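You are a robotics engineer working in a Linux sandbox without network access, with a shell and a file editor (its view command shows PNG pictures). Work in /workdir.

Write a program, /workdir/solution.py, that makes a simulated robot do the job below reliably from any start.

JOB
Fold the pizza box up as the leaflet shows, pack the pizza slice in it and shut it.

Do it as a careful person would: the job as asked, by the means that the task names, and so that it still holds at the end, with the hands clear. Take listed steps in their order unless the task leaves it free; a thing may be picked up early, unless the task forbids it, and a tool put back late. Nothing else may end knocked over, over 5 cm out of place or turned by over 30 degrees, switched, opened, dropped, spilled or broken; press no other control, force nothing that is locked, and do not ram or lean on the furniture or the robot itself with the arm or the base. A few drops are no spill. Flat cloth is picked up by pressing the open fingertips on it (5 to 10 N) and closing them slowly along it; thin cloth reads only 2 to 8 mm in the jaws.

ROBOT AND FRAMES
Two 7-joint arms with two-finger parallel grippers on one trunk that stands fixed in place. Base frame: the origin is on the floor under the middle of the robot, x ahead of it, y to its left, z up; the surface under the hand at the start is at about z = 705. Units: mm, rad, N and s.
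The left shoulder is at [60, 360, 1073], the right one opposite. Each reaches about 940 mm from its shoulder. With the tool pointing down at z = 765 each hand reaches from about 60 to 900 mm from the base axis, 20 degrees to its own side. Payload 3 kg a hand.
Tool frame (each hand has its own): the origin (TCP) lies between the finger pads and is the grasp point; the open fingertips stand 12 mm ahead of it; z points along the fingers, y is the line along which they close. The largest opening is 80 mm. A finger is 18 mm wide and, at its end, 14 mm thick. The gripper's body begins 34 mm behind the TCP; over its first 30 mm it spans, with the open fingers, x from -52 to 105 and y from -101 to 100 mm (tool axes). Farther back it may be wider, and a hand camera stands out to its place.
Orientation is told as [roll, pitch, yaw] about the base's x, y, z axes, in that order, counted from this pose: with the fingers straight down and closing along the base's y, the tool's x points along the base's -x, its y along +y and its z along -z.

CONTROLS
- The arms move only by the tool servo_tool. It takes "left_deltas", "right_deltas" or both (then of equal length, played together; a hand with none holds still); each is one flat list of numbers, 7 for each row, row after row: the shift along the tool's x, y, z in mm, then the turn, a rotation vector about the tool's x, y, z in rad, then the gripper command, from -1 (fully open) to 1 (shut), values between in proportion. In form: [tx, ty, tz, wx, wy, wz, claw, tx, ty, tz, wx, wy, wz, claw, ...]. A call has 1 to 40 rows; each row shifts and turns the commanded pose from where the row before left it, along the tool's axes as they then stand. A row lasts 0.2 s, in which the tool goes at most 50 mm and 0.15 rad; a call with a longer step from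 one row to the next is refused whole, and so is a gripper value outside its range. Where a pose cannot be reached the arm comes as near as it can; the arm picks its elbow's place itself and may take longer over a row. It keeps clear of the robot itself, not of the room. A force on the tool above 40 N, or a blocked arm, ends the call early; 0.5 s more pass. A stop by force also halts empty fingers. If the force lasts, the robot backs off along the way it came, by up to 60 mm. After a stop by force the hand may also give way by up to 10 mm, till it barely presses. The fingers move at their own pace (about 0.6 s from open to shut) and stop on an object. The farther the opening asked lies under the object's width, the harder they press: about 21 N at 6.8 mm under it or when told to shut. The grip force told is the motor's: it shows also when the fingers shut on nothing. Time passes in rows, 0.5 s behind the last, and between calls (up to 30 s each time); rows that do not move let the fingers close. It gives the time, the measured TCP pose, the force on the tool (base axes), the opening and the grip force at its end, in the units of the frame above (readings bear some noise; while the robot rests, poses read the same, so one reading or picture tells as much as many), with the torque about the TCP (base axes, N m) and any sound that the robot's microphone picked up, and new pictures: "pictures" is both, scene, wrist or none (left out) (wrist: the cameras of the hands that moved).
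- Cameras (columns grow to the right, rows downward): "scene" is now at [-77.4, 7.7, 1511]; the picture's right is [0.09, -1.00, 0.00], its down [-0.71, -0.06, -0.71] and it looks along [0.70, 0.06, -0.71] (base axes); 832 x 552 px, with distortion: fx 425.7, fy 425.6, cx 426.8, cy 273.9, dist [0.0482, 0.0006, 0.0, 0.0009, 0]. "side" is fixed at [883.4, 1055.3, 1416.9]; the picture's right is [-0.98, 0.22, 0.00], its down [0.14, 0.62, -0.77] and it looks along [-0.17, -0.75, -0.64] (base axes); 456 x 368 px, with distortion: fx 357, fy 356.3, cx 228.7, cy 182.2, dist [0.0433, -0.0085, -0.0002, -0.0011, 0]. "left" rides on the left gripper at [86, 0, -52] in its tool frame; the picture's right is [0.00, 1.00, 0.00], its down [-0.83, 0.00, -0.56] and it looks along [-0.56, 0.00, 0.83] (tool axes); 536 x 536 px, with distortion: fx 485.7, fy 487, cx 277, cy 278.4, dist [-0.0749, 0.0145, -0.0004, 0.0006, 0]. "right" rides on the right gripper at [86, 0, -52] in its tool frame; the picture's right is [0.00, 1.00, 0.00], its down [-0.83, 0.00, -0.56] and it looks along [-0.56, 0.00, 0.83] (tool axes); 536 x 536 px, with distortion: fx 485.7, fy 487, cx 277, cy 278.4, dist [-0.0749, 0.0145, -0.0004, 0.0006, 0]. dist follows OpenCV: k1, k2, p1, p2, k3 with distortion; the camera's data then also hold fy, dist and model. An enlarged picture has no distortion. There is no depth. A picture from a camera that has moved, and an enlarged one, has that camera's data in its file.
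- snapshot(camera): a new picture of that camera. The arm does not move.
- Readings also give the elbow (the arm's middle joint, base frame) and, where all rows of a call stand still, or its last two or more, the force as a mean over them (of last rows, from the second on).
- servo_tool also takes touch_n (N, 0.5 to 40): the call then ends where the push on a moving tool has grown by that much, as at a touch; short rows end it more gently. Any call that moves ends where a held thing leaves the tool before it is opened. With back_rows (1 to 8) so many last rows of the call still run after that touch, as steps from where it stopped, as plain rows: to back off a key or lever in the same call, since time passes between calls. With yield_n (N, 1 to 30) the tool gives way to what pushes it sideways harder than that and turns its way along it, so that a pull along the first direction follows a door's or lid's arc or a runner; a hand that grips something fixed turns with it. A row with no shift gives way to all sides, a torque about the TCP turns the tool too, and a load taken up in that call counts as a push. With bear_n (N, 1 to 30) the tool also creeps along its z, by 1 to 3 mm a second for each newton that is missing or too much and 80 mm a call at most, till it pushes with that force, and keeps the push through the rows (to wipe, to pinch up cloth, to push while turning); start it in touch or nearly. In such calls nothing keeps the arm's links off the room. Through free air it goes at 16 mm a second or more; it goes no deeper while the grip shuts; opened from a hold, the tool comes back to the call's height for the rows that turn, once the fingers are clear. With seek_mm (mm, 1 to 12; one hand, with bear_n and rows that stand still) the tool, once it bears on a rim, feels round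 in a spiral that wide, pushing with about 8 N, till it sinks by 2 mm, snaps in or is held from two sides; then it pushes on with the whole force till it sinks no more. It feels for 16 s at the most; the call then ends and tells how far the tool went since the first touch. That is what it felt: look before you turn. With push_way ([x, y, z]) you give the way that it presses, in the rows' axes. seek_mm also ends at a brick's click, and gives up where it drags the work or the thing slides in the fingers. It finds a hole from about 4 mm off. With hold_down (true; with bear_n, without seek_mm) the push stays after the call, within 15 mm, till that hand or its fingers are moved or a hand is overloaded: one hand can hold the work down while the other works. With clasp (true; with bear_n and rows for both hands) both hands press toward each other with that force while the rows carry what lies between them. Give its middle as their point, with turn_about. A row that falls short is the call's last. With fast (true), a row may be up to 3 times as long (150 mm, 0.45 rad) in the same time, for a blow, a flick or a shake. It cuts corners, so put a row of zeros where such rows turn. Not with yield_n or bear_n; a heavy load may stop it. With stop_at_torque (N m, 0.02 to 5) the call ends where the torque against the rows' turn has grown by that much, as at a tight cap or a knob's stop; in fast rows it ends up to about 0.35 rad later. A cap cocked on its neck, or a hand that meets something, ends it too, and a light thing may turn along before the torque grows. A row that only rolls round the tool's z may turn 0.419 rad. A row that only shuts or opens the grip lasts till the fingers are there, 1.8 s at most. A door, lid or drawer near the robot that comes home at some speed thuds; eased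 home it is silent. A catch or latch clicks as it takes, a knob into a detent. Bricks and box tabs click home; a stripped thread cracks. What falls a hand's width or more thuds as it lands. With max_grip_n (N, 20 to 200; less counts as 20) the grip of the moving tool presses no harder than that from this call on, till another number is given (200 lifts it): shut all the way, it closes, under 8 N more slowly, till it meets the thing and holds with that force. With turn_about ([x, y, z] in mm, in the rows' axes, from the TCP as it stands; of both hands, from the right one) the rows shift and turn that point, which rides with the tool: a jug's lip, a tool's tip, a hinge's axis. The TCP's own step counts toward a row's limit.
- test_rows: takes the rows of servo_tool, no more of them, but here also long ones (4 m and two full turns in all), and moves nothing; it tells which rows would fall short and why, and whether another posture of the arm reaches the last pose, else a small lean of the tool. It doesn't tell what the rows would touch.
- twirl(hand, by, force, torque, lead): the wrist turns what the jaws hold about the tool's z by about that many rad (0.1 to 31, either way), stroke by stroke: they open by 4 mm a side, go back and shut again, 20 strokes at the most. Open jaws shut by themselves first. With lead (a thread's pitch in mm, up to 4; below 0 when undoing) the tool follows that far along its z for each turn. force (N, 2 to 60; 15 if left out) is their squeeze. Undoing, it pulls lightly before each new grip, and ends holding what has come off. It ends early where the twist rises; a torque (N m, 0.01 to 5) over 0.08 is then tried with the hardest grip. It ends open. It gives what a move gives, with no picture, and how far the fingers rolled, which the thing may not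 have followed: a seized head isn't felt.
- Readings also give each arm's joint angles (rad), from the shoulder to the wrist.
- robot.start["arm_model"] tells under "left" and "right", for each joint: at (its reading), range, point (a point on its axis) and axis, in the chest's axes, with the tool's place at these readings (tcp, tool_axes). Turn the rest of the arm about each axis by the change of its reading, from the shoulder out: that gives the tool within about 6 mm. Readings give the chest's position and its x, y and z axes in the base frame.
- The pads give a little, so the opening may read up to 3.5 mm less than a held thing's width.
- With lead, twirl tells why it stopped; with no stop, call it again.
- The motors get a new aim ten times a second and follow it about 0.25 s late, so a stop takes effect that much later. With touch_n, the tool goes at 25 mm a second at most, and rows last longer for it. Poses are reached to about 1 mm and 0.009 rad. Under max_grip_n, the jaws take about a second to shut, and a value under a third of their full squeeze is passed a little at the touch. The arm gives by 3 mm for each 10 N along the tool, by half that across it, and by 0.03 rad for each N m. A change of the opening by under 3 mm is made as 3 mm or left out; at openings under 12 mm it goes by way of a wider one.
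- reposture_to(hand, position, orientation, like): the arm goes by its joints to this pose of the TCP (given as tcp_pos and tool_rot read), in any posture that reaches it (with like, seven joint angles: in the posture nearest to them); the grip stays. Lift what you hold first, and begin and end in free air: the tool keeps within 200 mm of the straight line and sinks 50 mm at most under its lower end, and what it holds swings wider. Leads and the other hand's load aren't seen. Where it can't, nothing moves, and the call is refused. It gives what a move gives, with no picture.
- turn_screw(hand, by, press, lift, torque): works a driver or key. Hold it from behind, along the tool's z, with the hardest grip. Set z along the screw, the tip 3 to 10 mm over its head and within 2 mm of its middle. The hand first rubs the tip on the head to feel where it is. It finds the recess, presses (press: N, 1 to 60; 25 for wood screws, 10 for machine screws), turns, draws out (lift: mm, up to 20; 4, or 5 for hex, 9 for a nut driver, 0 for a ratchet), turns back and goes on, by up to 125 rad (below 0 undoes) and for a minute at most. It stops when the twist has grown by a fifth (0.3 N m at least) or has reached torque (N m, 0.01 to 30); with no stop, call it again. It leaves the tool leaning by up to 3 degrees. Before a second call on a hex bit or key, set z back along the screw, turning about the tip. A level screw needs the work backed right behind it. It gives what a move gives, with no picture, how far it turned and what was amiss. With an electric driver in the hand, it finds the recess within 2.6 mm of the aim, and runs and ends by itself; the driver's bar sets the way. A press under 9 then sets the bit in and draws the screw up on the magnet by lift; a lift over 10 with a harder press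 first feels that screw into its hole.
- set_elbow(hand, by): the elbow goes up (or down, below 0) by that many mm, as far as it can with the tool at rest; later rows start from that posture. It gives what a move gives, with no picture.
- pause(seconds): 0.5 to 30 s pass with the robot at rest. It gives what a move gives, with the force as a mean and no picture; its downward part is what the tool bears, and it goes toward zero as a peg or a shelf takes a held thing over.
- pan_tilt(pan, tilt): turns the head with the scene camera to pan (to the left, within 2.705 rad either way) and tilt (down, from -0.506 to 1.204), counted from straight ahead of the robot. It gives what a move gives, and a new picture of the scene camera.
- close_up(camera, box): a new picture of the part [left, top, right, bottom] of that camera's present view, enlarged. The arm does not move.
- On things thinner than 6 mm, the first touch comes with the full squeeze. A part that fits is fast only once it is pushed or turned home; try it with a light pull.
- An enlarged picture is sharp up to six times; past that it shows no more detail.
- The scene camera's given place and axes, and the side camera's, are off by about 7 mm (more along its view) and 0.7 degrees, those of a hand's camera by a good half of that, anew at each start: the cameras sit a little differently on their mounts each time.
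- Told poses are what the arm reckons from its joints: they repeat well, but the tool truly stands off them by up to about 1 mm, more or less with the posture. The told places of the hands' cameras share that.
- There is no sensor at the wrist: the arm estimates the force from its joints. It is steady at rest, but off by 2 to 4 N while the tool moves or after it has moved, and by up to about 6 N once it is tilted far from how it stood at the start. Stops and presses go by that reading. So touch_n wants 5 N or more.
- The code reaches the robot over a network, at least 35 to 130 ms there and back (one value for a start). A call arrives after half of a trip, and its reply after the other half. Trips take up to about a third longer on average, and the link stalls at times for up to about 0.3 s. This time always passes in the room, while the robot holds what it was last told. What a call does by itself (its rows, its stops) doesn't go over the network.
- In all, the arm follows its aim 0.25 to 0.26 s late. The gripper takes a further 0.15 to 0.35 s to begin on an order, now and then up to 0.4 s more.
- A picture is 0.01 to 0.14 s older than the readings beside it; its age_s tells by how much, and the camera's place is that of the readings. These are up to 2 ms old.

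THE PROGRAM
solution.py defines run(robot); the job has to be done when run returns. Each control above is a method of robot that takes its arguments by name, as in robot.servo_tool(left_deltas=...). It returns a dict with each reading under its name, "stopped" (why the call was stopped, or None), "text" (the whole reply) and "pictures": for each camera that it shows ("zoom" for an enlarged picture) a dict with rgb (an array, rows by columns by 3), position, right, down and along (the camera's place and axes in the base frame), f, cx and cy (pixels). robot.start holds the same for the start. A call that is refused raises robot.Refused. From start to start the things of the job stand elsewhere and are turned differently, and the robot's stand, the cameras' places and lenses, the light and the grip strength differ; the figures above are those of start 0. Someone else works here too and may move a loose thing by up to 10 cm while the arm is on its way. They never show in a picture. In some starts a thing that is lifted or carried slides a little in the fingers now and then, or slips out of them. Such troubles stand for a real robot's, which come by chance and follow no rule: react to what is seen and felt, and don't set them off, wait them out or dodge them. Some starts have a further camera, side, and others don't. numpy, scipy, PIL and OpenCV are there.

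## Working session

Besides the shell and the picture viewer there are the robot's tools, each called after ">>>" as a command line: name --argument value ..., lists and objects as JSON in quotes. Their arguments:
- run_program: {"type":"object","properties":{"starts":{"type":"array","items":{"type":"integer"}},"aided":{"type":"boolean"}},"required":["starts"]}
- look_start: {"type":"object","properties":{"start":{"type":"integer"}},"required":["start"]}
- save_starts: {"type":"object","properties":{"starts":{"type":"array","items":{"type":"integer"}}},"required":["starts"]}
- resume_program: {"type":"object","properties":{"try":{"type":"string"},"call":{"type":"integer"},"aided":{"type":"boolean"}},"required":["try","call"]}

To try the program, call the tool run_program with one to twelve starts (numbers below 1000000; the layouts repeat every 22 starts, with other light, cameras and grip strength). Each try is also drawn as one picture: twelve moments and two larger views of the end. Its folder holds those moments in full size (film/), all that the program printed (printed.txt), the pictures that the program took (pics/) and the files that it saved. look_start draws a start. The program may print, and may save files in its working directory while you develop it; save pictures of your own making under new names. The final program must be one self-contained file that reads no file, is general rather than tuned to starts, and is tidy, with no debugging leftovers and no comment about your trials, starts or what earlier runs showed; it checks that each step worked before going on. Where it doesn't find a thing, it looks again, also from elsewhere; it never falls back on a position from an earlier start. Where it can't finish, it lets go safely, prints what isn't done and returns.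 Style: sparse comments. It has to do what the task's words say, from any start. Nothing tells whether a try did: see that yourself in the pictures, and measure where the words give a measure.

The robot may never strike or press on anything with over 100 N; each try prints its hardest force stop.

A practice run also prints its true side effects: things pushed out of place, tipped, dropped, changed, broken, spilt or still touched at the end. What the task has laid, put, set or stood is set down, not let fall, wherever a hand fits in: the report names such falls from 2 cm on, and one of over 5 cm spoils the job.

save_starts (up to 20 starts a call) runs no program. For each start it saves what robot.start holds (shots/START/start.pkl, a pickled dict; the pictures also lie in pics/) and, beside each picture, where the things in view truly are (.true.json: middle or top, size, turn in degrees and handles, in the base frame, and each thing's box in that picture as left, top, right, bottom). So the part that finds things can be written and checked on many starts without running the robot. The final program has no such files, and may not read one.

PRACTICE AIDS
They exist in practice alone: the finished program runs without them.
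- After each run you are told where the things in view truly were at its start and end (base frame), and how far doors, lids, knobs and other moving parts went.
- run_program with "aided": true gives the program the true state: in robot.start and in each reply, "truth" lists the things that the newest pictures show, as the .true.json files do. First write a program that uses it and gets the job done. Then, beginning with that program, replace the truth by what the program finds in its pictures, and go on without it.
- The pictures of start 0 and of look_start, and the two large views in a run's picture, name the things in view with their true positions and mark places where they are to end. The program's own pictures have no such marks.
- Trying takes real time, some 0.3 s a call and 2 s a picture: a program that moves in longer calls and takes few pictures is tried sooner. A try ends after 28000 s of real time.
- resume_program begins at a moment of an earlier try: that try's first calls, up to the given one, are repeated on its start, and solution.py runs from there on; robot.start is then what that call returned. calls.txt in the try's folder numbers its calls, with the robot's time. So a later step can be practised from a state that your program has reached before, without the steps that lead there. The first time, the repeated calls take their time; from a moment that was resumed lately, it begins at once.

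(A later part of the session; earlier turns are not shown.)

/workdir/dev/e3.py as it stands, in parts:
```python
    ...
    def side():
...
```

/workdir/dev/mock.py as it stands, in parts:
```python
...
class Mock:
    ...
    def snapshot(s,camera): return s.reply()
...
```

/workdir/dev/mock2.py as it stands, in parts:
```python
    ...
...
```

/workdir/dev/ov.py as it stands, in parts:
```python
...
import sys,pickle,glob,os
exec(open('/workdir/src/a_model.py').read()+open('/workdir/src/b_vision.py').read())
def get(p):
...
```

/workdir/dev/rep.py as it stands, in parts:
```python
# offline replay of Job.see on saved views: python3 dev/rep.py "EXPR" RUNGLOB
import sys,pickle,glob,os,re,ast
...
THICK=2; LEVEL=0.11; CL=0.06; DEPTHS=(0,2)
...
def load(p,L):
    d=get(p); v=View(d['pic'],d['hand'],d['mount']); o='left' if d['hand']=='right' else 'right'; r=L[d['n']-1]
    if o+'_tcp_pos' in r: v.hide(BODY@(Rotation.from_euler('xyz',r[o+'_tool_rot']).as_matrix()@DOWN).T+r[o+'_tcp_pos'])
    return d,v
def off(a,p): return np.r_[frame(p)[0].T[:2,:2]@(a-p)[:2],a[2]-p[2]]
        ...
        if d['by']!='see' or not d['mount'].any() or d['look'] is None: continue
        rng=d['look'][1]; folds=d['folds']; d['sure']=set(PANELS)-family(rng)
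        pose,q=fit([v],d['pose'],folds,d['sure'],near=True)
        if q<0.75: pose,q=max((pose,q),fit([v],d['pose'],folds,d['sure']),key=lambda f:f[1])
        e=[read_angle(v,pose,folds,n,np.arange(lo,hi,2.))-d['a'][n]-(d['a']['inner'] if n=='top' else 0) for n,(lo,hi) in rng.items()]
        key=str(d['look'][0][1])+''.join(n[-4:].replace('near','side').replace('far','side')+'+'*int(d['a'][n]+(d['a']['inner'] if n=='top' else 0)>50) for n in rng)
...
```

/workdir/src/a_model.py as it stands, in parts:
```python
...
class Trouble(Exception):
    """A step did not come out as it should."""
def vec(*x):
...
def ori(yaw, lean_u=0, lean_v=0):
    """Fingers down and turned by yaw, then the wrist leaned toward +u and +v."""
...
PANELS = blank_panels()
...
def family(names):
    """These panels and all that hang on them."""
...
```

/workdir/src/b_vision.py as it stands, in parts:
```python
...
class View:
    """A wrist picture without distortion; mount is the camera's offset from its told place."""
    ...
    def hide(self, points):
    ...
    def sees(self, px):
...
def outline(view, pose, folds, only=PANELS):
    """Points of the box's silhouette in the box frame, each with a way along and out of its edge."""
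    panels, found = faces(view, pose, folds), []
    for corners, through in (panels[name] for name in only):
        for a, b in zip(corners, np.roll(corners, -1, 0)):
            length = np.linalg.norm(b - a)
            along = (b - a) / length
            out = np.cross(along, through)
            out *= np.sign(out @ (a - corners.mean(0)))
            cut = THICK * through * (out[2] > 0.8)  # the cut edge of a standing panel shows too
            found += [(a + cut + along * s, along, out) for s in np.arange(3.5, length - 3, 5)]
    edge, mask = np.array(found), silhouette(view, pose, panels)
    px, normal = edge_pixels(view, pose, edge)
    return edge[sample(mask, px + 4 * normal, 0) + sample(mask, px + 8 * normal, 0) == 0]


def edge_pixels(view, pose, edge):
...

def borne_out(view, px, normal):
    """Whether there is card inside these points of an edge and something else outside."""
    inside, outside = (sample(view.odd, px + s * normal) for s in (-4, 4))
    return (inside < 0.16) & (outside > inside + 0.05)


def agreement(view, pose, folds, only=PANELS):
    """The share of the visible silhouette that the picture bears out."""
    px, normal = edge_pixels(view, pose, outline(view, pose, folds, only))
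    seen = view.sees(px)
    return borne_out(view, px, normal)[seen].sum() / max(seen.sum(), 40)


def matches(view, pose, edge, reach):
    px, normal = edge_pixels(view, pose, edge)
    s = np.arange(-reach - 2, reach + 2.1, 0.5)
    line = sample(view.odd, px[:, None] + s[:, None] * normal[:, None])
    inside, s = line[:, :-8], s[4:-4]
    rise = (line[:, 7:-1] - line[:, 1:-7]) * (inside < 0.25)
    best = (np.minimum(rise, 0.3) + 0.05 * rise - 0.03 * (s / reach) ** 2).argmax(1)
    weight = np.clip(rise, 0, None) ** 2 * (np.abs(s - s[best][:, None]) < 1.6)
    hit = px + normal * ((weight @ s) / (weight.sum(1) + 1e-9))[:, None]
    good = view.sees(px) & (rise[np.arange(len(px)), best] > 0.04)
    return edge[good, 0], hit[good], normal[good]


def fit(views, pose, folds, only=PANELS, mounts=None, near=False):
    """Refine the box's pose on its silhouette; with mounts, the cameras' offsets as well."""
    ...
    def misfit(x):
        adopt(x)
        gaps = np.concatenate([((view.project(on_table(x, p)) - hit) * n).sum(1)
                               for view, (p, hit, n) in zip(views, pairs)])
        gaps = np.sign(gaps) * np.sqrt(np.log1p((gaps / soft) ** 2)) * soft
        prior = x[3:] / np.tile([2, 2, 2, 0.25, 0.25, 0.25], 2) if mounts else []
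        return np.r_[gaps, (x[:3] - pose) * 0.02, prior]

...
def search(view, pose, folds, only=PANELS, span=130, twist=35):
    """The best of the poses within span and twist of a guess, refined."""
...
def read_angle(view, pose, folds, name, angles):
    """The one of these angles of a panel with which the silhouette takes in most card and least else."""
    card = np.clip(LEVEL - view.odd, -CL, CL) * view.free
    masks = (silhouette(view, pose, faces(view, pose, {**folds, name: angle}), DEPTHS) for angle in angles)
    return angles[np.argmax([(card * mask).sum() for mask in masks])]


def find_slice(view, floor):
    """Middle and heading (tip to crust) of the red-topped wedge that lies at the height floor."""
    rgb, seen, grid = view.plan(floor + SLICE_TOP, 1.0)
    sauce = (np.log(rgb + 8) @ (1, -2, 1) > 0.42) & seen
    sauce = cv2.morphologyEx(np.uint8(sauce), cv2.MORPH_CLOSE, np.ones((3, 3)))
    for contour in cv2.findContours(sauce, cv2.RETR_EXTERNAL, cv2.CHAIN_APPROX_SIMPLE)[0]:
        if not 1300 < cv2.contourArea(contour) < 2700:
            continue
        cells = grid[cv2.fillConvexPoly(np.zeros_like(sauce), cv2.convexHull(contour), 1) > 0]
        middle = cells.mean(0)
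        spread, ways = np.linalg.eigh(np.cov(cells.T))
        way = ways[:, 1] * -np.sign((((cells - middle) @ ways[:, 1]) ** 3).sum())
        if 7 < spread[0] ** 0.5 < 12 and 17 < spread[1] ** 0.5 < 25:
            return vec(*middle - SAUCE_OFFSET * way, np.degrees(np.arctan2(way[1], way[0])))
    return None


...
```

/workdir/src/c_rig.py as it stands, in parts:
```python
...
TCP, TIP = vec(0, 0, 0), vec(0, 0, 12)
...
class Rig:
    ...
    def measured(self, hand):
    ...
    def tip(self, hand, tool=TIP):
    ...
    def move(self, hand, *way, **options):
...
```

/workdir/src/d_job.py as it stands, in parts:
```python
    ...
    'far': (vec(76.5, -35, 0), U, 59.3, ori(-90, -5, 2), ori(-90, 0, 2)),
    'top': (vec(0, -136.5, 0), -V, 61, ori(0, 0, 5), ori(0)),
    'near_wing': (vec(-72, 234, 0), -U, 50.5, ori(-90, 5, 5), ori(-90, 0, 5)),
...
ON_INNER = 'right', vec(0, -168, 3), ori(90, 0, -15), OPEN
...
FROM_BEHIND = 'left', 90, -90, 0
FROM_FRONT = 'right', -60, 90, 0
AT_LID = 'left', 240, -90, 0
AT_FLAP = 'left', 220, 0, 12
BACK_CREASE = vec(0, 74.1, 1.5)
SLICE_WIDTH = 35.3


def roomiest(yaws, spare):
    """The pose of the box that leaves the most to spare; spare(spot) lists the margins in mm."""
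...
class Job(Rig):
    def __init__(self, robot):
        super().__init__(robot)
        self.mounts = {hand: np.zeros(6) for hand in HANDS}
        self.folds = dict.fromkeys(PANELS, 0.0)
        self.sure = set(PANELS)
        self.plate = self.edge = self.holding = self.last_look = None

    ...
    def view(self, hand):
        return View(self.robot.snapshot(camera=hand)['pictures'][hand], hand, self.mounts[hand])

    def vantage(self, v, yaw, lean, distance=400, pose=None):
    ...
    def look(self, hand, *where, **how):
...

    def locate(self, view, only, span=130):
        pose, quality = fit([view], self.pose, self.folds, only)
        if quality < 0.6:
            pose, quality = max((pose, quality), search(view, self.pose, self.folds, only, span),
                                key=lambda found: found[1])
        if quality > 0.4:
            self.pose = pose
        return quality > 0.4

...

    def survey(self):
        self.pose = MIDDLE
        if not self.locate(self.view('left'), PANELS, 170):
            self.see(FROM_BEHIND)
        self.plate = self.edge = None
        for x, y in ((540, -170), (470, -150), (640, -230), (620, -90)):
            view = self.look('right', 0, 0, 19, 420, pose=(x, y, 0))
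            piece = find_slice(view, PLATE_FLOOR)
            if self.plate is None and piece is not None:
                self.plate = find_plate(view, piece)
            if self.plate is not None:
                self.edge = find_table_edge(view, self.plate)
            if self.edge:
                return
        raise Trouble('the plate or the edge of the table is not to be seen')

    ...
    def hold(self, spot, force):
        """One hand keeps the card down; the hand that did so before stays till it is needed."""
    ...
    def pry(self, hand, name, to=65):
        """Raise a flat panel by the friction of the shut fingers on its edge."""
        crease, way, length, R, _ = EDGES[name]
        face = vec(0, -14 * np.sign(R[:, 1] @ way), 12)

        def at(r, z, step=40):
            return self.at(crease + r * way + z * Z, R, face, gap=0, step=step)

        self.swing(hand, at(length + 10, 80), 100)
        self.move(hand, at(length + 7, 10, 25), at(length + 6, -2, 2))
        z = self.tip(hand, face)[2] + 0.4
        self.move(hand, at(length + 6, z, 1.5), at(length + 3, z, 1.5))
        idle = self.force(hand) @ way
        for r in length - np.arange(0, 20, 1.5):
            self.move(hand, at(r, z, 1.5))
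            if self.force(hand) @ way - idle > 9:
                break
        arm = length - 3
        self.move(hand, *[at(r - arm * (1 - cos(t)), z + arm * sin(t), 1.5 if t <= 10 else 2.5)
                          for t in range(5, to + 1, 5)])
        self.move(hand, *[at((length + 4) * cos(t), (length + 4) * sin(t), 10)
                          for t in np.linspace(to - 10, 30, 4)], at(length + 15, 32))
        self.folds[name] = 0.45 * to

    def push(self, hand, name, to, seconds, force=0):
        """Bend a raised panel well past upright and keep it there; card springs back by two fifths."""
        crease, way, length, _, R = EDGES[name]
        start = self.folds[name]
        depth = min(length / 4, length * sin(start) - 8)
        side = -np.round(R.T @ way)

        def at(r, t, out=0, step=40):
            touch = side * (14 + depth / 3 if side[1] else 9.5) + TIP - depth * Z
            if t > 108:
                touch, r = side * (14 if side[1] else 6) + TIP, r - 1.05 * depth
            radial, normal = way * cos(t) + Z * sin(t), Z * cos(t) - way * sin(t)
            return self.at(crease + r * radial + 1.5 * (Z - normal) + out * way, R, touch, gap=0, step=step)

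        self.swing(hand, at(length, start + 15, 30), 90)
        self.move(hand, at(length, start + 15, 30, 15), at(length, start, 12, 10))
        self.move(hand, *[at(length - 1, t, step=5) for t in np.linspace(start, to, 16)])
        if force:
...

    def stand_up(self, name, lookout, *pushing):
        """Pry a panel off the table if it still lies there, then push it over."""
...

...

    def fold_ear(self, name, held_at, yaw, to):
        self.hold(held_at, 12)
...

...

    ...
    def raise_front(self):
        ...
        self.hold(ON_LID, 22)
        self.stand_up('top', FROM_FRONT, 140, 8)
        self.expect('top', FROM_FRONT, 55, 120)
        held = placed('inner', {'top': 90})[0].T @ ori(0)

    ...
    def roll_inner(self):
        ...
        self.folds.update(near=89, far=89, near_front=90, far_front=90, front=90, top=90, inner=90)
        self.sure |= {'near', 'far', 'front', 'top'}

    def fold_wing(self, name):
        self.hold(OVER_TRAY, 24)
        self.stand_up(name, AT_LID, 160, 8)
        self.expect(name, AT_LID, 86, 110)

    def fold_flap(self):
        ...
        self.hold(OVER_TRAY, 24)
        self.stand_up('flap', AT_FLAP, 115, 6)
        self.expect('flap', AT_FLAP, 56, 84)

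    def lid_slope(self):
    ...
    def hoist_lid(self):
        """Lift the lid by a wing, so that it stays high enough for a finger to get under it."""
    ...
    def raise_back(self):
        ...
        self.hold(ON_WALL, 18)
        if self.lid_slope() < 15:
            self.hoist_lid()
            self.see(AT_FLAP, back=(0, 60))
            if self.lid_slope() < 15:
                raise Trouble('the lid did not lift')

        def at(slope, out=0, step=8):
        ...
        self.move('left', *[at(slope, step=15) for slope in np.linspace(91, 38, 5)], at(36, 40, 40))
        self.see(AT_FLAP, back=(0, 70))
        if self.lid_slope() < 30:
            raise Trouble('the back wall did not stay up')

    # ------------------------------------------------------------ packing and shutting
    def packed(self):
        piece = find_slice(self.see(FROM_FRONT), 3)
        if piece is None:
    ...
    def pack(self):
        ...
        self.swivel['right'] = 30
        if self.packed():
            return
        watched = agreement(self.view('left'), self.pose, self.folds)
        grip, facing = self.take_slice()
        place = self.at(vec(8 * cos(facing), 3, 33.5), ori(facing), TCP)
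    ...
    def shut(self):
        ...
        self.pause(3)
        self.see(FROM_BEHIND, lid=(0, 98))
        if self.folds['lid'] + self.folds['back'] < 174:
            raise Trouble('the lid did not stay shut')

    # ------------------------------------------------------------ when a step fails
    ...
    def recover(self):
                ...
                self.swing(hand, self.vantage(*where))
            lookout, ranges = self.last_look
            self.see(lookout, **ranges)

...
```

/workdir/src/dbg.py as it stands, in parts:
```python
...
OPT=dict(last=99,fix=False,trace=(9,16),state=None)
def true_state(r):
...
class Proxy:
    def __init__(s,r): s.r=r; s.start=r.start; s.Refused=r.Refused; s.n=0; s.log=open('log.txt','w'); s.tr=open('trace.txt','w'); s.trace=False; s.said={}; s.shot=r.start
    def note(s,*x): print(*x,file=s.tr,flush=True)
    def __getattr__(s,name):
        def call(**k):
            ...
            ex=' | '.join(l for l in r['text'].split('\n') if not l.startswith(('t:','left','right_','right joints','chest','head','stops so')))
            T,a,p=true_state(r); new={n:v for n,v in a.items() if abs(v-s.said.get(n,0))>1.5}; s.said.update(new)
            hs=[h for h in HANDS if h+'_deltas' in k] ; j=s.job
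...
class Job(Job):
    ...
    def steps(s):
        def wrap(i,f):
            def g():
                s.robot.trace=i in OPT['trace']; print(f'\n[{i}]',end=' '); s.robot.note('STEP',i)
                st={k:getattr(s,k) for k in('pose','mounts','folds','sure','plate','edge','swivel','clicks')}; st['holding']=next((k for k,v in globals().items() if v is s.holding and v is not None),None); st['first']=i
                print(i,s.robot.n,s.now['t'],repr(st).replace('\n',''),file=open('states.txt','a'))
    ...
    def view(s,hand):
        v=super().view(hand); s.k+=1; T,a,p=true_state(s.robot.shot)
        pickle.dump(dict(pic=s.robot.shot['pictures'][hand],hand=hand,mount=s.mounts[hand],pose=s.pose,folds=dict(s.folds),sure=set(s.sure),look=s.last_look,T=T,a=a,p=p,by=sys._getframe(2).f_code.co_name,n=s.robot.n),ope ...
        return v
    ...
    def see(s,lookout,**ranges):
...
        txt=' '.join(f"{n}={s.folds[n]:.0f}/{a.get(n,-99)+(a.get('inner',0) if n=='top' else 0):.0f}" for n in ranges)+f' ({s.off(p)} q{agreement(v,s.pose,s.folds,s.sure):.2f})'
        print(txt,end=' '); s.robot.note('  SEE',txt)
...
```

View /tmp/c.png

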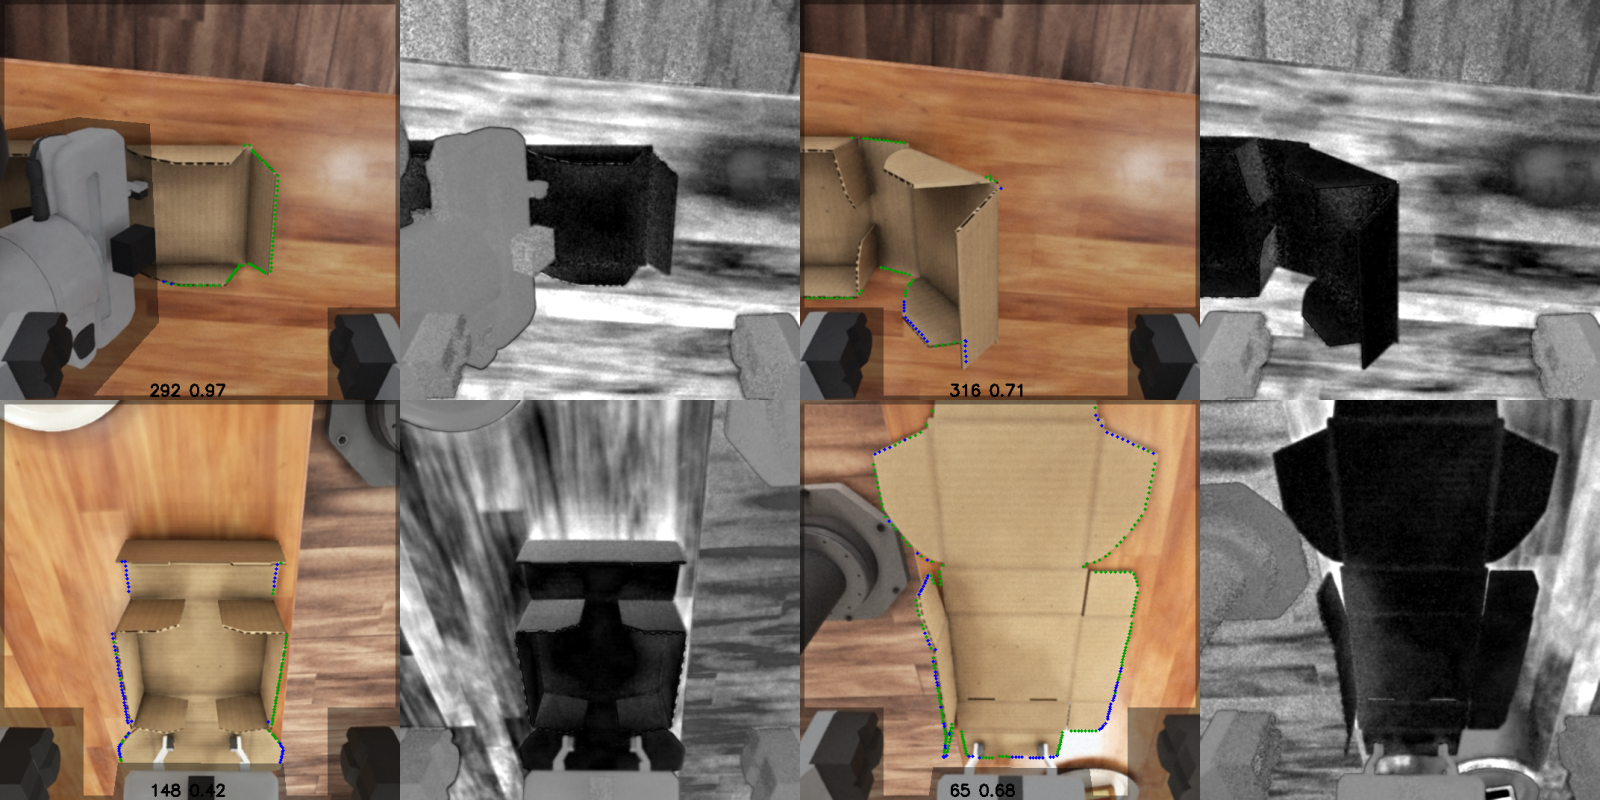

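```bash
cd /workdir; python3 dev/ov2.py "ODD=1" 6 runs/048_start44/v144.pkl runs/048_start50/v060.pkl runs/048_start50/v138.pkl
```

```text
(no output)
```

View /tmp/c.png

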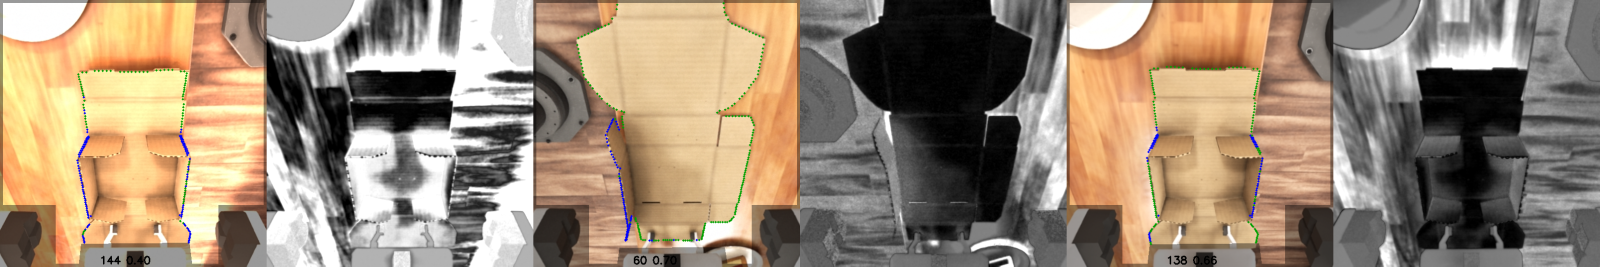

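```bash
cd /workdir; python3 - <<'E'
import re,glob
for run in sorted(glob.glob('runs/048*')):
    L=[l for l in open(run+'/trace.txt')]; step=None; out=[]
    for i,l in enumerate(L):
        if l.startswith('STEP'): step=int(l.split()[1])
        if 'swing<pry' in l: p0=l.split('@')[1].split()[0]
        if ' pry<' in l and ' pry<' not in L[i+1] and 'repo' not in L[i+1]:
            f=lambda l:[float(x) for x in re.search(r' F (\S+)',l)[1].split(',')]
            a,b=f(L[i-1]),f(l); k=1 if step in(8,13) else 0
            p1=l.split('@')[1].split()[0]; d=[round(float(y)-float(x),1) for x,y in zip(p0.split(','),p1.split(','))]
            out.append(f"{step}:{a[k]-b[k]:.0f},{a[2]-b[2]:.0f}"+(str(d) if step>=8 else ''))
    print(run[-2:],*out)
E
for s in 44 47 56 61; do awk '/STEP 4/{f=1} /STEP 8/{exit} f' runs/048_start$s/trace.txt | grep -o "@\S*" | sed -n '1p;$p' | tr '\n' ' '; done
```

```text
44 2:-6,2 3:10,7 8:-5,2[1.2, 2.0, 0.3]
47 2:-4,2 3:6,4 8:-8,7[0.3, 1.0, -0.2]
50 2:-5,3 3:6,4 8:-7,4[0.7, 1.0, -0.1]
56 2:0,1 2:-7,9 3:7,6 8:-5,4[1.7, 1.5, 0.3]
61 2:-7,4 3:7,6 8:-7,4[1.1, 3.1, 0.0]
64 2:-5,1 3:11,9 8:-5,2[0.6, 1.0, 0.1] 11:-2,-1[1.9, -0.1, -0.6] 11:-11,8[1.5, 0.4, -0.5] 12:8,5[1.0, 0.6, 0.9] 13:13,17[0.1, -0.8, 0.0]
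@567.0,182.0,-1.5 @564.1,183.0,-1.4 @537.7,197.0,-3.7 @536.7,199.1,-3.6 @527.9,244.1,-7.6 @529.3,244.8,-8.0 @615.6,148.3,-1.9 @616.7,149.0,-2.2 
```

```bash
cd /workdir; python3 - <<'E'
p='src/b_vision.py'; s=open(p).read()
s=s.replace("cut = THICK * through","cut = 2 * through").replace("DEPTHS) for","(0, 2)) for").replace("np.clip(LEVEL - view.odd, -CL, CL)","np.clip(0.11 - view.odd, -0.08, 0.04)")
s=s.replace('''    px, normal = edge_pixels(view, pose, outline(view, pose, folds, only))
    seen = view.sees(px)
    return borne_out(view, px, normal)[seen].sum() / max(seen.sum(), 40)
''','''    edge = outline(view, pose, folds, only)
    px, normal = edge_pixels(view, pose, edge)
    weight = trust(edge) * view.sees(px)
    return weight @ borne_out(view, px, normal) / max(weight.sum(), 12)
''')
s=s.replace('''def borne_out(''','''def trust(edge):
    """Standing panels count for less: they are in shade, and their angles are less sure."""
    return 0.25 + 0.75 * np.cross(edge[:, 1], edge[:, 2])[:, 2] ** 2


def borne_out(''')
s=s.replace("return edge[good, 0], hit[good], normal[good]","return edge[good, 0], hit[good], normal[good], trust(edge[good])")
s=s.replace("for view, (p, hit, n) in zip(views, pairs)])","for view, (p, hit, n, _) in zip(views, pairs)])")
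s=s.replace("gaps = np.sign(gaps) * np.sqrt(np.log1p((gaps / soft) ** 2)) * soft\n","weights = np.concatenate([pair[3] for pair in pairs])\n        gaps = np.sign(gaps) * np.sqrt(weights * np.log1p((gaps / soft) ** 2)) * soft\n")
s=s.replace("(x[:3] - pose) * 0.02, prior]","(x[:3] - pose) * (0.4 if near else 0.02), prior]")
open(p,'w').write(s)

p='src/d_job.py'; s=open(p).read()
s=s.replace("ori(0, 0, 5), ori(0)),","ori(0, 0, 5), ori(90, 0, -10)),")
s=s.replace("""AT_LID = 'left', 240, -90, 0
AT_FLAP = 'left', 220, 0, 12
""","""AT_LID = 'left', 240, -90, 0
AT_FLAP = 'left', 220, 0, 12
AT_BACK = 'left', 150, 0, 12
AT_TRAY = 'right', 0, 0, 14
AT_INNER = 'right', -95, 0, 12
HAND_BODY = vec(*[(x, y, z) for x in (-40, 40) for y in (-105, 105) for z in (-30, -260)])
""")
s=s.replace("        self.sure = set(PANELS)\n","")
s=s.replace("""        return View(self.robot.snapshot(camera=hand)['pictures'][hand], hand, self.mounts[hand])
""","""        view = View(self.robot.snapshot(camera=hand)['pictures'][hand], hand, self.mounts[hand])
        if self.holding and self.holding[0] != hand:
            other = self.measured(self.holding[0])
            view.hide(other.place + HAND_BODY @ other.axes.T)
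        return view
""")
a=s.index("    def locate("); b=s.index("    def survey(")
s=s[:a]+'''    def locate(self, view, span=130):
        """Follow the box from where it was; where that fits badly, search round about."""
        only = set(PANELS) - family(['back']) if 0 < self.folds['back'] < 80 else PANELS
        pose, quality = fit([view], self.pose, self.folds, only, near=True)
        if quality < 0.85:
            found = search(view, self.pose, self.folds, only, *((24, 5) if self.holding else (span, 35)))
            if found[1] > max(quality + 0.1, 0.55):
                pose, quality = found
        if quality > 0.35:
            self.pose = pose
        return quality > 0.35 or bool(self.holding)

    def see(self, lookout, **limits):
        """Find the box anew, and the angle of each named panel, up to its limit."""
        self.last_look = lookout, limits
        hand, v, yaw, lean = lookout
        for aside, distance in ((0, 400), (20, 480), (-20, 480)):
            view = self.look(hand, v, yaw + aside, lean, distance)
            if self.locate(view):
                break
        else:
            raise Trouble('the box is not to be seen')
        for name, limit in limits.items():
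            self.folds[name] = read_angle(view, self.pose, self.folds, name, np.arange(limit, -1, -2.0))
        return view

'''+s[b:]
s=s.replace("self.locate(self.view('left'), PANELS, 170)","self.locate(self.view('left'), 170)")
# pry
a=s.index("        self.move(hand, at(length + 7, 10, 25)"); b=s.index("        arm = length - 3")
s=s[:a]+'''        self.move(hand, at(length + 7, 10, 25), at(length + 6, -3, 2))
        z = floor = self.tip(hand, face)[2]
        self.move(hand, at(length + 6, z, 1.5), at(length + 3, z, 1.5))
        idle = self.force(hand) @ way
        for r in length - np.arange(0, 20, 1.5):
            z -= max(0, self.tip(hand, face)[2] - floor - 0.3)
            self.move(hand, at(r, z, 1.5))
            if self.force(hand) @ way - idle > 9:
                break
'''+s[b:]
s=s.replace("        start = self.folds[name]\n        depth","        start = min(self.folds[name], 30)\n        depth")
s=s.replace("""            touch = side * (14 + depth / 3 if side[1] else 9.5) + TIP - depth * Z
            if t > 108:
                touch, r = side * (14 if side[1] else 6) + TIP, r - 1.05 * depth
""","""            touch = 9.5 * side + TIP - depth * Z
            if t > 108:
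                touch, r = 6 * side + TIP, r - 1.05 * depth
""")
a=s.index("    def stand_up("); b=s.index("    def fold_ear(")
s=s[:a]+'''    def stand_up(self, name, lookout, least, *pushing):
        """Pry a panel off the table if it still lies there, then push it over."""
        if self.folds[name] < 16:
            self.pry(lookout[0], name)
            self.expect(name, lookout, 16)
        self.push(lookout[0], name, *pushing)
        self.expect(name, lookout, least)

    def expect(self, name, lookout, least):
        self.see(lookout, **{name: self.folds[name]})
        if self.folds[name] < least:
            raise Trouble(f'the panel has stayed at {self.folds[name]:.0f} degrees')

    def fold_side(self, name):
        self.hold(ON_INNER, 25)
        self.stand_up(name, FROM_BEHIND, 81, 135, 6, 24)
        self.folds.update({name + '_front': -11, name + '_back': -11})  # bent out by the floor

'''+s[b:]
s=s.replace("""        self.stand_up('top', FROM_FRONT, 140, 8)
        self.expect('top', FROM_FRONT, 55, 120)
""","""        if not self.folds['top']:
            self.see(AT_INNER)
        self.stand_up('top', AT_INNER, 60, 140, 8)
""")
s=s.replace("        self.sure |= {'near', 'far', 'front', 'top'}\n","")
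s=s.replace("""        self.stand_up(name, AT_LID, 160, 8)
        self.expect(name, AT_LID, 86, 110)
""","""        self.stand_up(name, AT_LID, 86, 160, 8)
""")
s=s.replace("""        self.stand_up('flap', AT_FLAP, 115, 6)
        self.expect('flap', AT_FLAP, 56, 84)
""","""        self.stand_up('flap', AT_FLAP, 56, 115, 6)
""")
s=s.replace("""            self.see(AT_FLAP, back=(0, 60))
            if self.lid_slope() < 15:
                raise Trouble('the lid did not lift')
""","""            self.expect('back', AT_BACK, 10)
""")
s=s.replace("if self.lid_slope() < 15:\n            self.hoist_lid()","if self.folds['back'] < 10:\n            self.hoist_lid()")
s=s.replace("""        self.see(AT_FLAP, back=(0, 70))
        if self.lid_slope() < 30:
            raise Trouble('the back wall did not stay up')
""","""        self.expect('back', AT_BACK, 24)
""")
s=s.replace("find_slice(self.see(FROM_FRONT), 3)","find_slice(self.see(AT_TRAY), 3)")
s=s.replace("""        self.see(FROM_BEHIND, lid=(0, 98))
        if self.folds['lid'] + self.folds['back'] < 174:
            raise Trouble('the lid did not stay shut')
""","""        self.expect('lid', FROM_BEHIND, 86)
""")
s=s.replace("""            lookout, ranges = self.last_look
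            self.see(lookout, **ranges)""","""            lookout, limits = self.last_look
            self.see(lookout, **limits)""")
open(p,'w').write(s)

p='src/dbg.py'; s=open(p).read()
s=s.replace("'sure',","").replace("sure=set(s.sure),","").replace("agreement(v,s.pose,s.folds,s.sure)","agreement(v,s.pose,s.folds)")
s=s.replace("pose=s.pose,folds","pose=s.pose,holding=s.holding and s.holding[0],folds")
a=s.index("        v=super().see("); b=s.index("        return v\n    def survey")
s=s[:a]+'''        v=super().see(lookout,**ranges); T,a,p=true_state(s.robot.shot); a=s.robot.angles
        tr={n:a.get(n,0)+(a.get('inner',0) if n=='top' else 0.7*(a.get('lid',0)-s.folds['lid']) if n=='back' else 0) for n in ranges}
        txt=' '.join(f"{n}={s.folds[n]:.0f}/{tr[n]:.0f}" for n in ranges)+f' ({s.off(p)} q{agreement(v,s.pose,s.folds):.1f})'
        print(txt,end=' '); s.robot.note('  SEE',txt)
        if OPT['fix']:
            for n in ranges:
                if abs(tr[n]-s.folds[n])>8: s.folds[n]=tr[n]
            if p is not None and s.mounts['left'].any() and (np.hypot(*(s.pose-p)[:2])>5 or abs(s.pose[2]-p[2])>2): s.pose=p
'''+s[b:]
s=s.replace("s.said={};","s.said={}; s.angles={};").replace("s.said.update(new)","s.said.update(new); s.angles.update(a)")
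s=s.replace("print(f'\\n[{i}]',end=' ')","print(f'[{i}]',end=' ')")
open(p,'w').write(s)
p='dev/rep.py'; s=open(p).read()
s=s.replace("d['sure']=set(PANELS)-family(rng)","d['sure']=set(PANELS)-family(['back']) if 0<folds['back']<80 else PANELS; rng={n:folds[n] if isinstance(x,tuple) else x for n,x in rng.items()}")
s=s.replace("np.arange(lo,hi,2.))","np.arange(hi,-1,-2.))").replace("for n,(lo,hi) in rng.items()","for n,hi in rng.items()")
s=s.replace("        if q<0.75: pose,q=max((pose,q),fit([v],d['pose'],folds,d['sure']),key=lambda f:f[1])\n","        if q<0.85:\n            f=search(v,d['pose'],folds,d['sure'],24,5)\n            if f[1]>max(q+0.1,0.55): pose,q=f\n")
s=s.replace("rng=d['look'][1];","rng=d['look'][1]\n        if '048' in run and d['look'][0][1]==-60 and d['folds']['top']>40: continue\n       ")
s=s.replace("if o+'_tcp_pos' in r:","if o+'_tcp_pos' in r and d.get('holding',o)==o:")
open(p,'w').write(s)
E
src/mk; (python3 dev/rep.py "VERB=1" "048*" > /tmp/o1 & python3 dev/mock2.py 0 5 6 12 17 20 > /tmp/o2; wait; cat /tmp/o1; echo; cut -c1-250 /tmp/o2)
```

```text
048_start44/v144.pkl 0.55 [-1.] | 048_start44/v146.pkl 0.39 [-1.] | 048_start44/v148.pkl 0.48 [-1.] | 048_start44/v155.pkl 0.54 [-1.] | 90side 14 med [-0.2  0.8  0.   0.9 -0.4] max [2.  1.7 0.8] qmin 0.82 ang -2.0 0.0
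90side+ 12 med [-0.3  1.3 -0.   0.9 -0.4] max [1.7 1.9 0.4] qmin 0.84 ang -2.0 2.0
-60top 10 med [-0.8 -2.1 -0.1  0.8 -0.7] max [3.  5.2 1.3] qmin 0.39 ang -1.0 3.0
-60top+ 15 med [ -2.    2.8   0.3   0.4 -69. ] max [3.6 3.5 0.5] qmin 0.29 ang -85.0 -69.0
90 1 med [-0.4  0.1 -0.4  1.   0. ] max [0.4 0.1 0.4] qmin 0.97 ang 0.0 0.0
240 1 med [-1.1  1.7 -0.3  1.   0. ] max [1.1 1.7 0.3] qmin 0.97 ang 0.0 0.0
240wing 4 med [-1.   1.6 -0.4  1.  -0.1] max [1.7 1.7 0.5] qmin 0.84 ang -1.0 1.0
240wing+ 2 med [-0.9  2.  -0.3  1.  -0.5] max [1.3 2.2 0.4] qmin 0.94 ang -1.0 0.0
220flap 1 med [-3.2  0.5 -0.7  1.  -0.2] max [3.2 0.5 0.7] qmin 1.0 ang -0.0 -0.0
220flap+ 1 med [-2.   1.  -0.4  1.   0.8] max [2.  1.  0.4] qmin 1.0 ang 1.0 1.0
220back 8 med [-1.7  1.6 -0.1  1.   5.6] max [1.9 2.2 0.4] qmin 1.0 ang -0.0 14.0
Traceback (most recent call last):
  File "/workdir/dev/mock2.py", line 72, in <module>
    for s in sys.argv[1:]: dry(int(s),len(sys.argv)==2)
                           ~~~^^^^^^^^^^^^^^^^^^^^^^^^^
  File "/workdir/dev/mock2.py", line 64, in dry
    step()
    ~~~~^^
  File "<string>", line 665, in survey
TypeError: dry.<locals>.<lambda>() takes 1 positional argument but 2 were given
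```

```bash
cd /workdir; python3 - <<'E'
p='src/d_job.py'; s=open(p).read()
s=s.replace('''    def locate(self, view, span=130):
        """Follow the box from where it was; where that fits badly, search round about."""
        only = set(PANELS) - family(['back']) if 0 < self.folds['back'] < 80 else PANELS
''','''    def locate(self, view, unsure=(), span=130):
        """Follow the box from where it was; where that fits badly, search round about."""
        only = sorted(set(PANELS) - family([*unsure, 'back'] if 0 < self.folds['back'] < 80 else unsure))
''')
s=s.replace("            if self.locate(view):","            if self.locate(view, [name for name in limits if self.folds[name] > 45]):")
s=s.replace("self.locate(self.view('left'), 170)","self.locate(self.view('left'), span=170)")
open(p,'w').write(s)
E
src/mk; sed -n 48,72p dev/mock2.py | cut -c1-260
```

```text
    m.find_plate=lambda *a:r.plate; m.find_table_edge=lambda v:edge
    def force(h): st['n']+=1; return (0 if st['n']%5==1 else 99)*m.EDGES[st.get('name','top')][1]
    job.force=force; pry=job.pry
    job.bear_down=lambda *a:None
    def pry2(h,n,*a): st['name']=n; st['n']=0; pry(h,n,*a)
    job.pry=pry2; job.clicks=1; r.start['right_gripper_force']=3
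    job.gap=lambda h:9.4 if job.folds['front']>40 and h=='right' else 2.7
    sd=job.set_down
    def sd2(p): sd(p); st['packed']=True
    job.set_down=sd2
    lim={'arms':15,'ltab':8,'rtab':8,'lreach':12,'rreach':12,'llim':4,'rlim':4,'plate':8,'lerr':-1,'rerr':-1,'lhop':-15,'rhop':-15,'leaf':25,'junk':20,'dev':0,'lq13':0,'rq13':0}
    if verbose: lim.update(lbox=4,rbox=4)
    out=[]; poses=[]
    for i,(name,step) in enumerate(job.steps()):
        t0=r.t
        if i==15: pl=r.plate; r.plate=None; job.plate=pl; m.find_plate=lambda *a:pl; r.check=check
        step()
        bad=' '.join(f"{k}={v[0]:.0f}{'('+v[1]+')' if v[1] else ''}" for k,v in sorted(r.worst.items()) if k in lim and v[0]<lim[k]+(10 if verbose and lim[k]>0 else 0))
        if verbose: print(f'{name[:22]:22s} {r.t-t0:4.0f}s',st.pop('rep',''),bad)
        elif bad: out.append(f'{i}:{bad}')
        if i in(1,10): poses.append(tuple(int(x) for x in job.pose))
        r.worst={}
    print(start,round(edge),*poses,f't={r.t:.0f}',len(st.get('rep','')),'; '.join(out),flush=True)
if __name__=='__main__':
    for s in sys.argv[1:]: dry(int(s),len(sys.argv)==2)
```

```bash
cd /workdir; sed -n 36,47p dev/mock2.py | cut -c1-200; sed -i 's/m.find_table_edge=lambda v:edge/m.find_table_edge=lambda *v:edge/' dev/mock2.py; sed -i 's/job.locate=lambda [^:]*:/job.locate=lambda *a,**k:/' dev/mock2.py;  python3 dev/mock2.py 0 5 6 12 17 20 2>&1 | cut -c1-250
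```

```text
        q=r.q[hand]; x=rep(hand,**k); st['rep']=st.get('rep','')+hand[0]; r.t+=3
        mid=r.arm[hand].fk((q+r.q[hand])/2)[0]; r.note('dev',30-np.linalg.norm(mid-r.pose[hand][0])); return x
    r.reposture_to=rep2
    if not verbose: r.pts={}
    job.view=lambda h:None
    def locate(view,only,span=0):
        if st['seen']<1: job.pose=true
        st['seen']+=1; return True
    job.locate=locate
    m.fit=lambda v,p,*a:(p,1); m.agreement=lambda *a:1
    m.read_angle=lambda v,p,f,n,a:{'near':88,'far':88}.get(n,f[n]) if f[n]>80 else f[n]
    m.find_slice=lambda v,fl:m.vec(*job.pose[:2],job.pose[2]) if st['packed'] else (None if fl==3 else m.vec(*sl['centre'][:2],sl['yaw']+90))
Traceback (most recent call last):
  File "/workdir/dev/mock2.py", line 72, in <module>
    for s in sys.argv[1:]: dry(int(s),len(sys.argv)==2)
                           ~~~^^^^^^^^^^^^^^^^^^^^^^^^^
  File "/workdir/dev/mock2.py", line 64, in dry
    step()
    ~~~~^^
  File "<string>", line 656, in survey
TypeError: dry.<locals>.locate() missing 1 required positional argument: 'only'
```

```bash
cd /workdir; sed -i 's/def locate(view,only,span=0)/def locate(view,only=(),span=0)/' dev/mock2.py;  (python3 dev/mock2.py 0 5 6 > /tmp/o1 2>&1 & python3 dev/mock2.py 12 17 20 > /tmp/o2 2>&1; wait; cat /tmp/o1 /tmp/o2 | cut -c1-300); python3 dev/mock2.py 20 | sed -n '9,10p;16p' | cut -c1-200
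```

```text
0 480 (570, 185, 0) (600, 90, 5) t=705 18 1:lq13=-0(@swing<calibrate); 11:arms=11(15-15@push<fold_wing); 12:arms=11(15-15@push<fold_wing); 15:arms=-17(rbody@swing<see); 16:arms=-17(lbody@swing<press)
5 425 (520, 230, 0) (565, 130, 5) t=730 26 1:lq13=-0(@swing<calibrate); 11:arms=11(15-15@push<fold_wing); 12:arms=11(15-15@push<fold_wing); 15:arms=-17(rbody@swing<see); 16:arms=-17(lbody@swing<press)
6 535 (615, 155, 0) (640, 65, 5) t=694 14 11:arms=11(15-15@push<fold_wing); 12:arms=11(15-15@push<fold_wing); 15:arms=-17(rbody@swing<see); 16:arms=-17(lbody@swing<press)
12 355 (520, 240, -12) (550, 140, 5) t=710 19 11:arms=11(15-15@push<fold_wing) lq13=-0(@swing<see); 12:arms=11(15-15@push<fold_wing); 15:arms=-17(rbody@swing<see); 16:arms=-17(lbody@swing<press)
17 568 (635, 150, -2) (655, 65, 5) t=706 18 4:plate=6(@press<hold); 5:plate=6(@swing<pinch); 6:plate=6(@swing<press); 7:rreach=12(@fold_ear); 11:arms=11(15-15@push<fold_wing); 12:arms=11(15-15@push<fold_wing); 15:arms=-17(rbody@swing<see); 16:arms=-17(lbody@swing<press)
20 433 (550, 170, 0) (585, 75, 5) t=753 33 1:lq13=-0(@swing<calibrate); 11:arms=11(15-15@push<fold_wing); 12:arms=11(15-15@push<fold_wing); 15:arms=-17(rbody@swing<see); 16:arms=-17(lbody@swing<press)
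the front wall           79s rr lbox=10(cam/flap@swing<see) ltab=13(@swing<see) rbox=2(body/inner@push<raise_front)
the inner wall           45s rrrrr lbox=10(cam/flap@swing<roll_inner) ltab=13(@swing<roll_inner) rbox=-18(body/inner@roll_inner) rtab=18(@roll_inner)
packing the slice        29s rr arms=-17(rbody@swing<see) rbox=6(body/front@set_down<pack)
```

```bash
cd /workdir; python3 - <<'E'
p='src/d_job.py'; s=open(p).read()
s=s.replace("AT_FLAP = 'left', 220, 0, 12","AT_FLAP = 'left', 245, 0, 12")
s=s.replace("""        if self.packed():
            return
        watched = agreement(self.view('left'), self.pose, self.folds)
""","""        view = self.look(*AT_FLAP)
        if self.packed():
            return
        watched = agreement(view, self.pose, self.folds)
""")
open(p,'w').write(s)
E
src/mk; (python3 dev/mock2.py 0 12 > /tmp/o1 2>&1 & python3 dev/mock2.py 17 20 > /tmp/o2 2>&1; wait; cat /tmp/o1 /tmp/o2 | grep -o "1[3-6]:.*"); (cat src/dbg.py; echo "OPT.update(fix=True)") > src/t.py; src/mk t
```

```text
14:lq13=-0(@swing<press)
```

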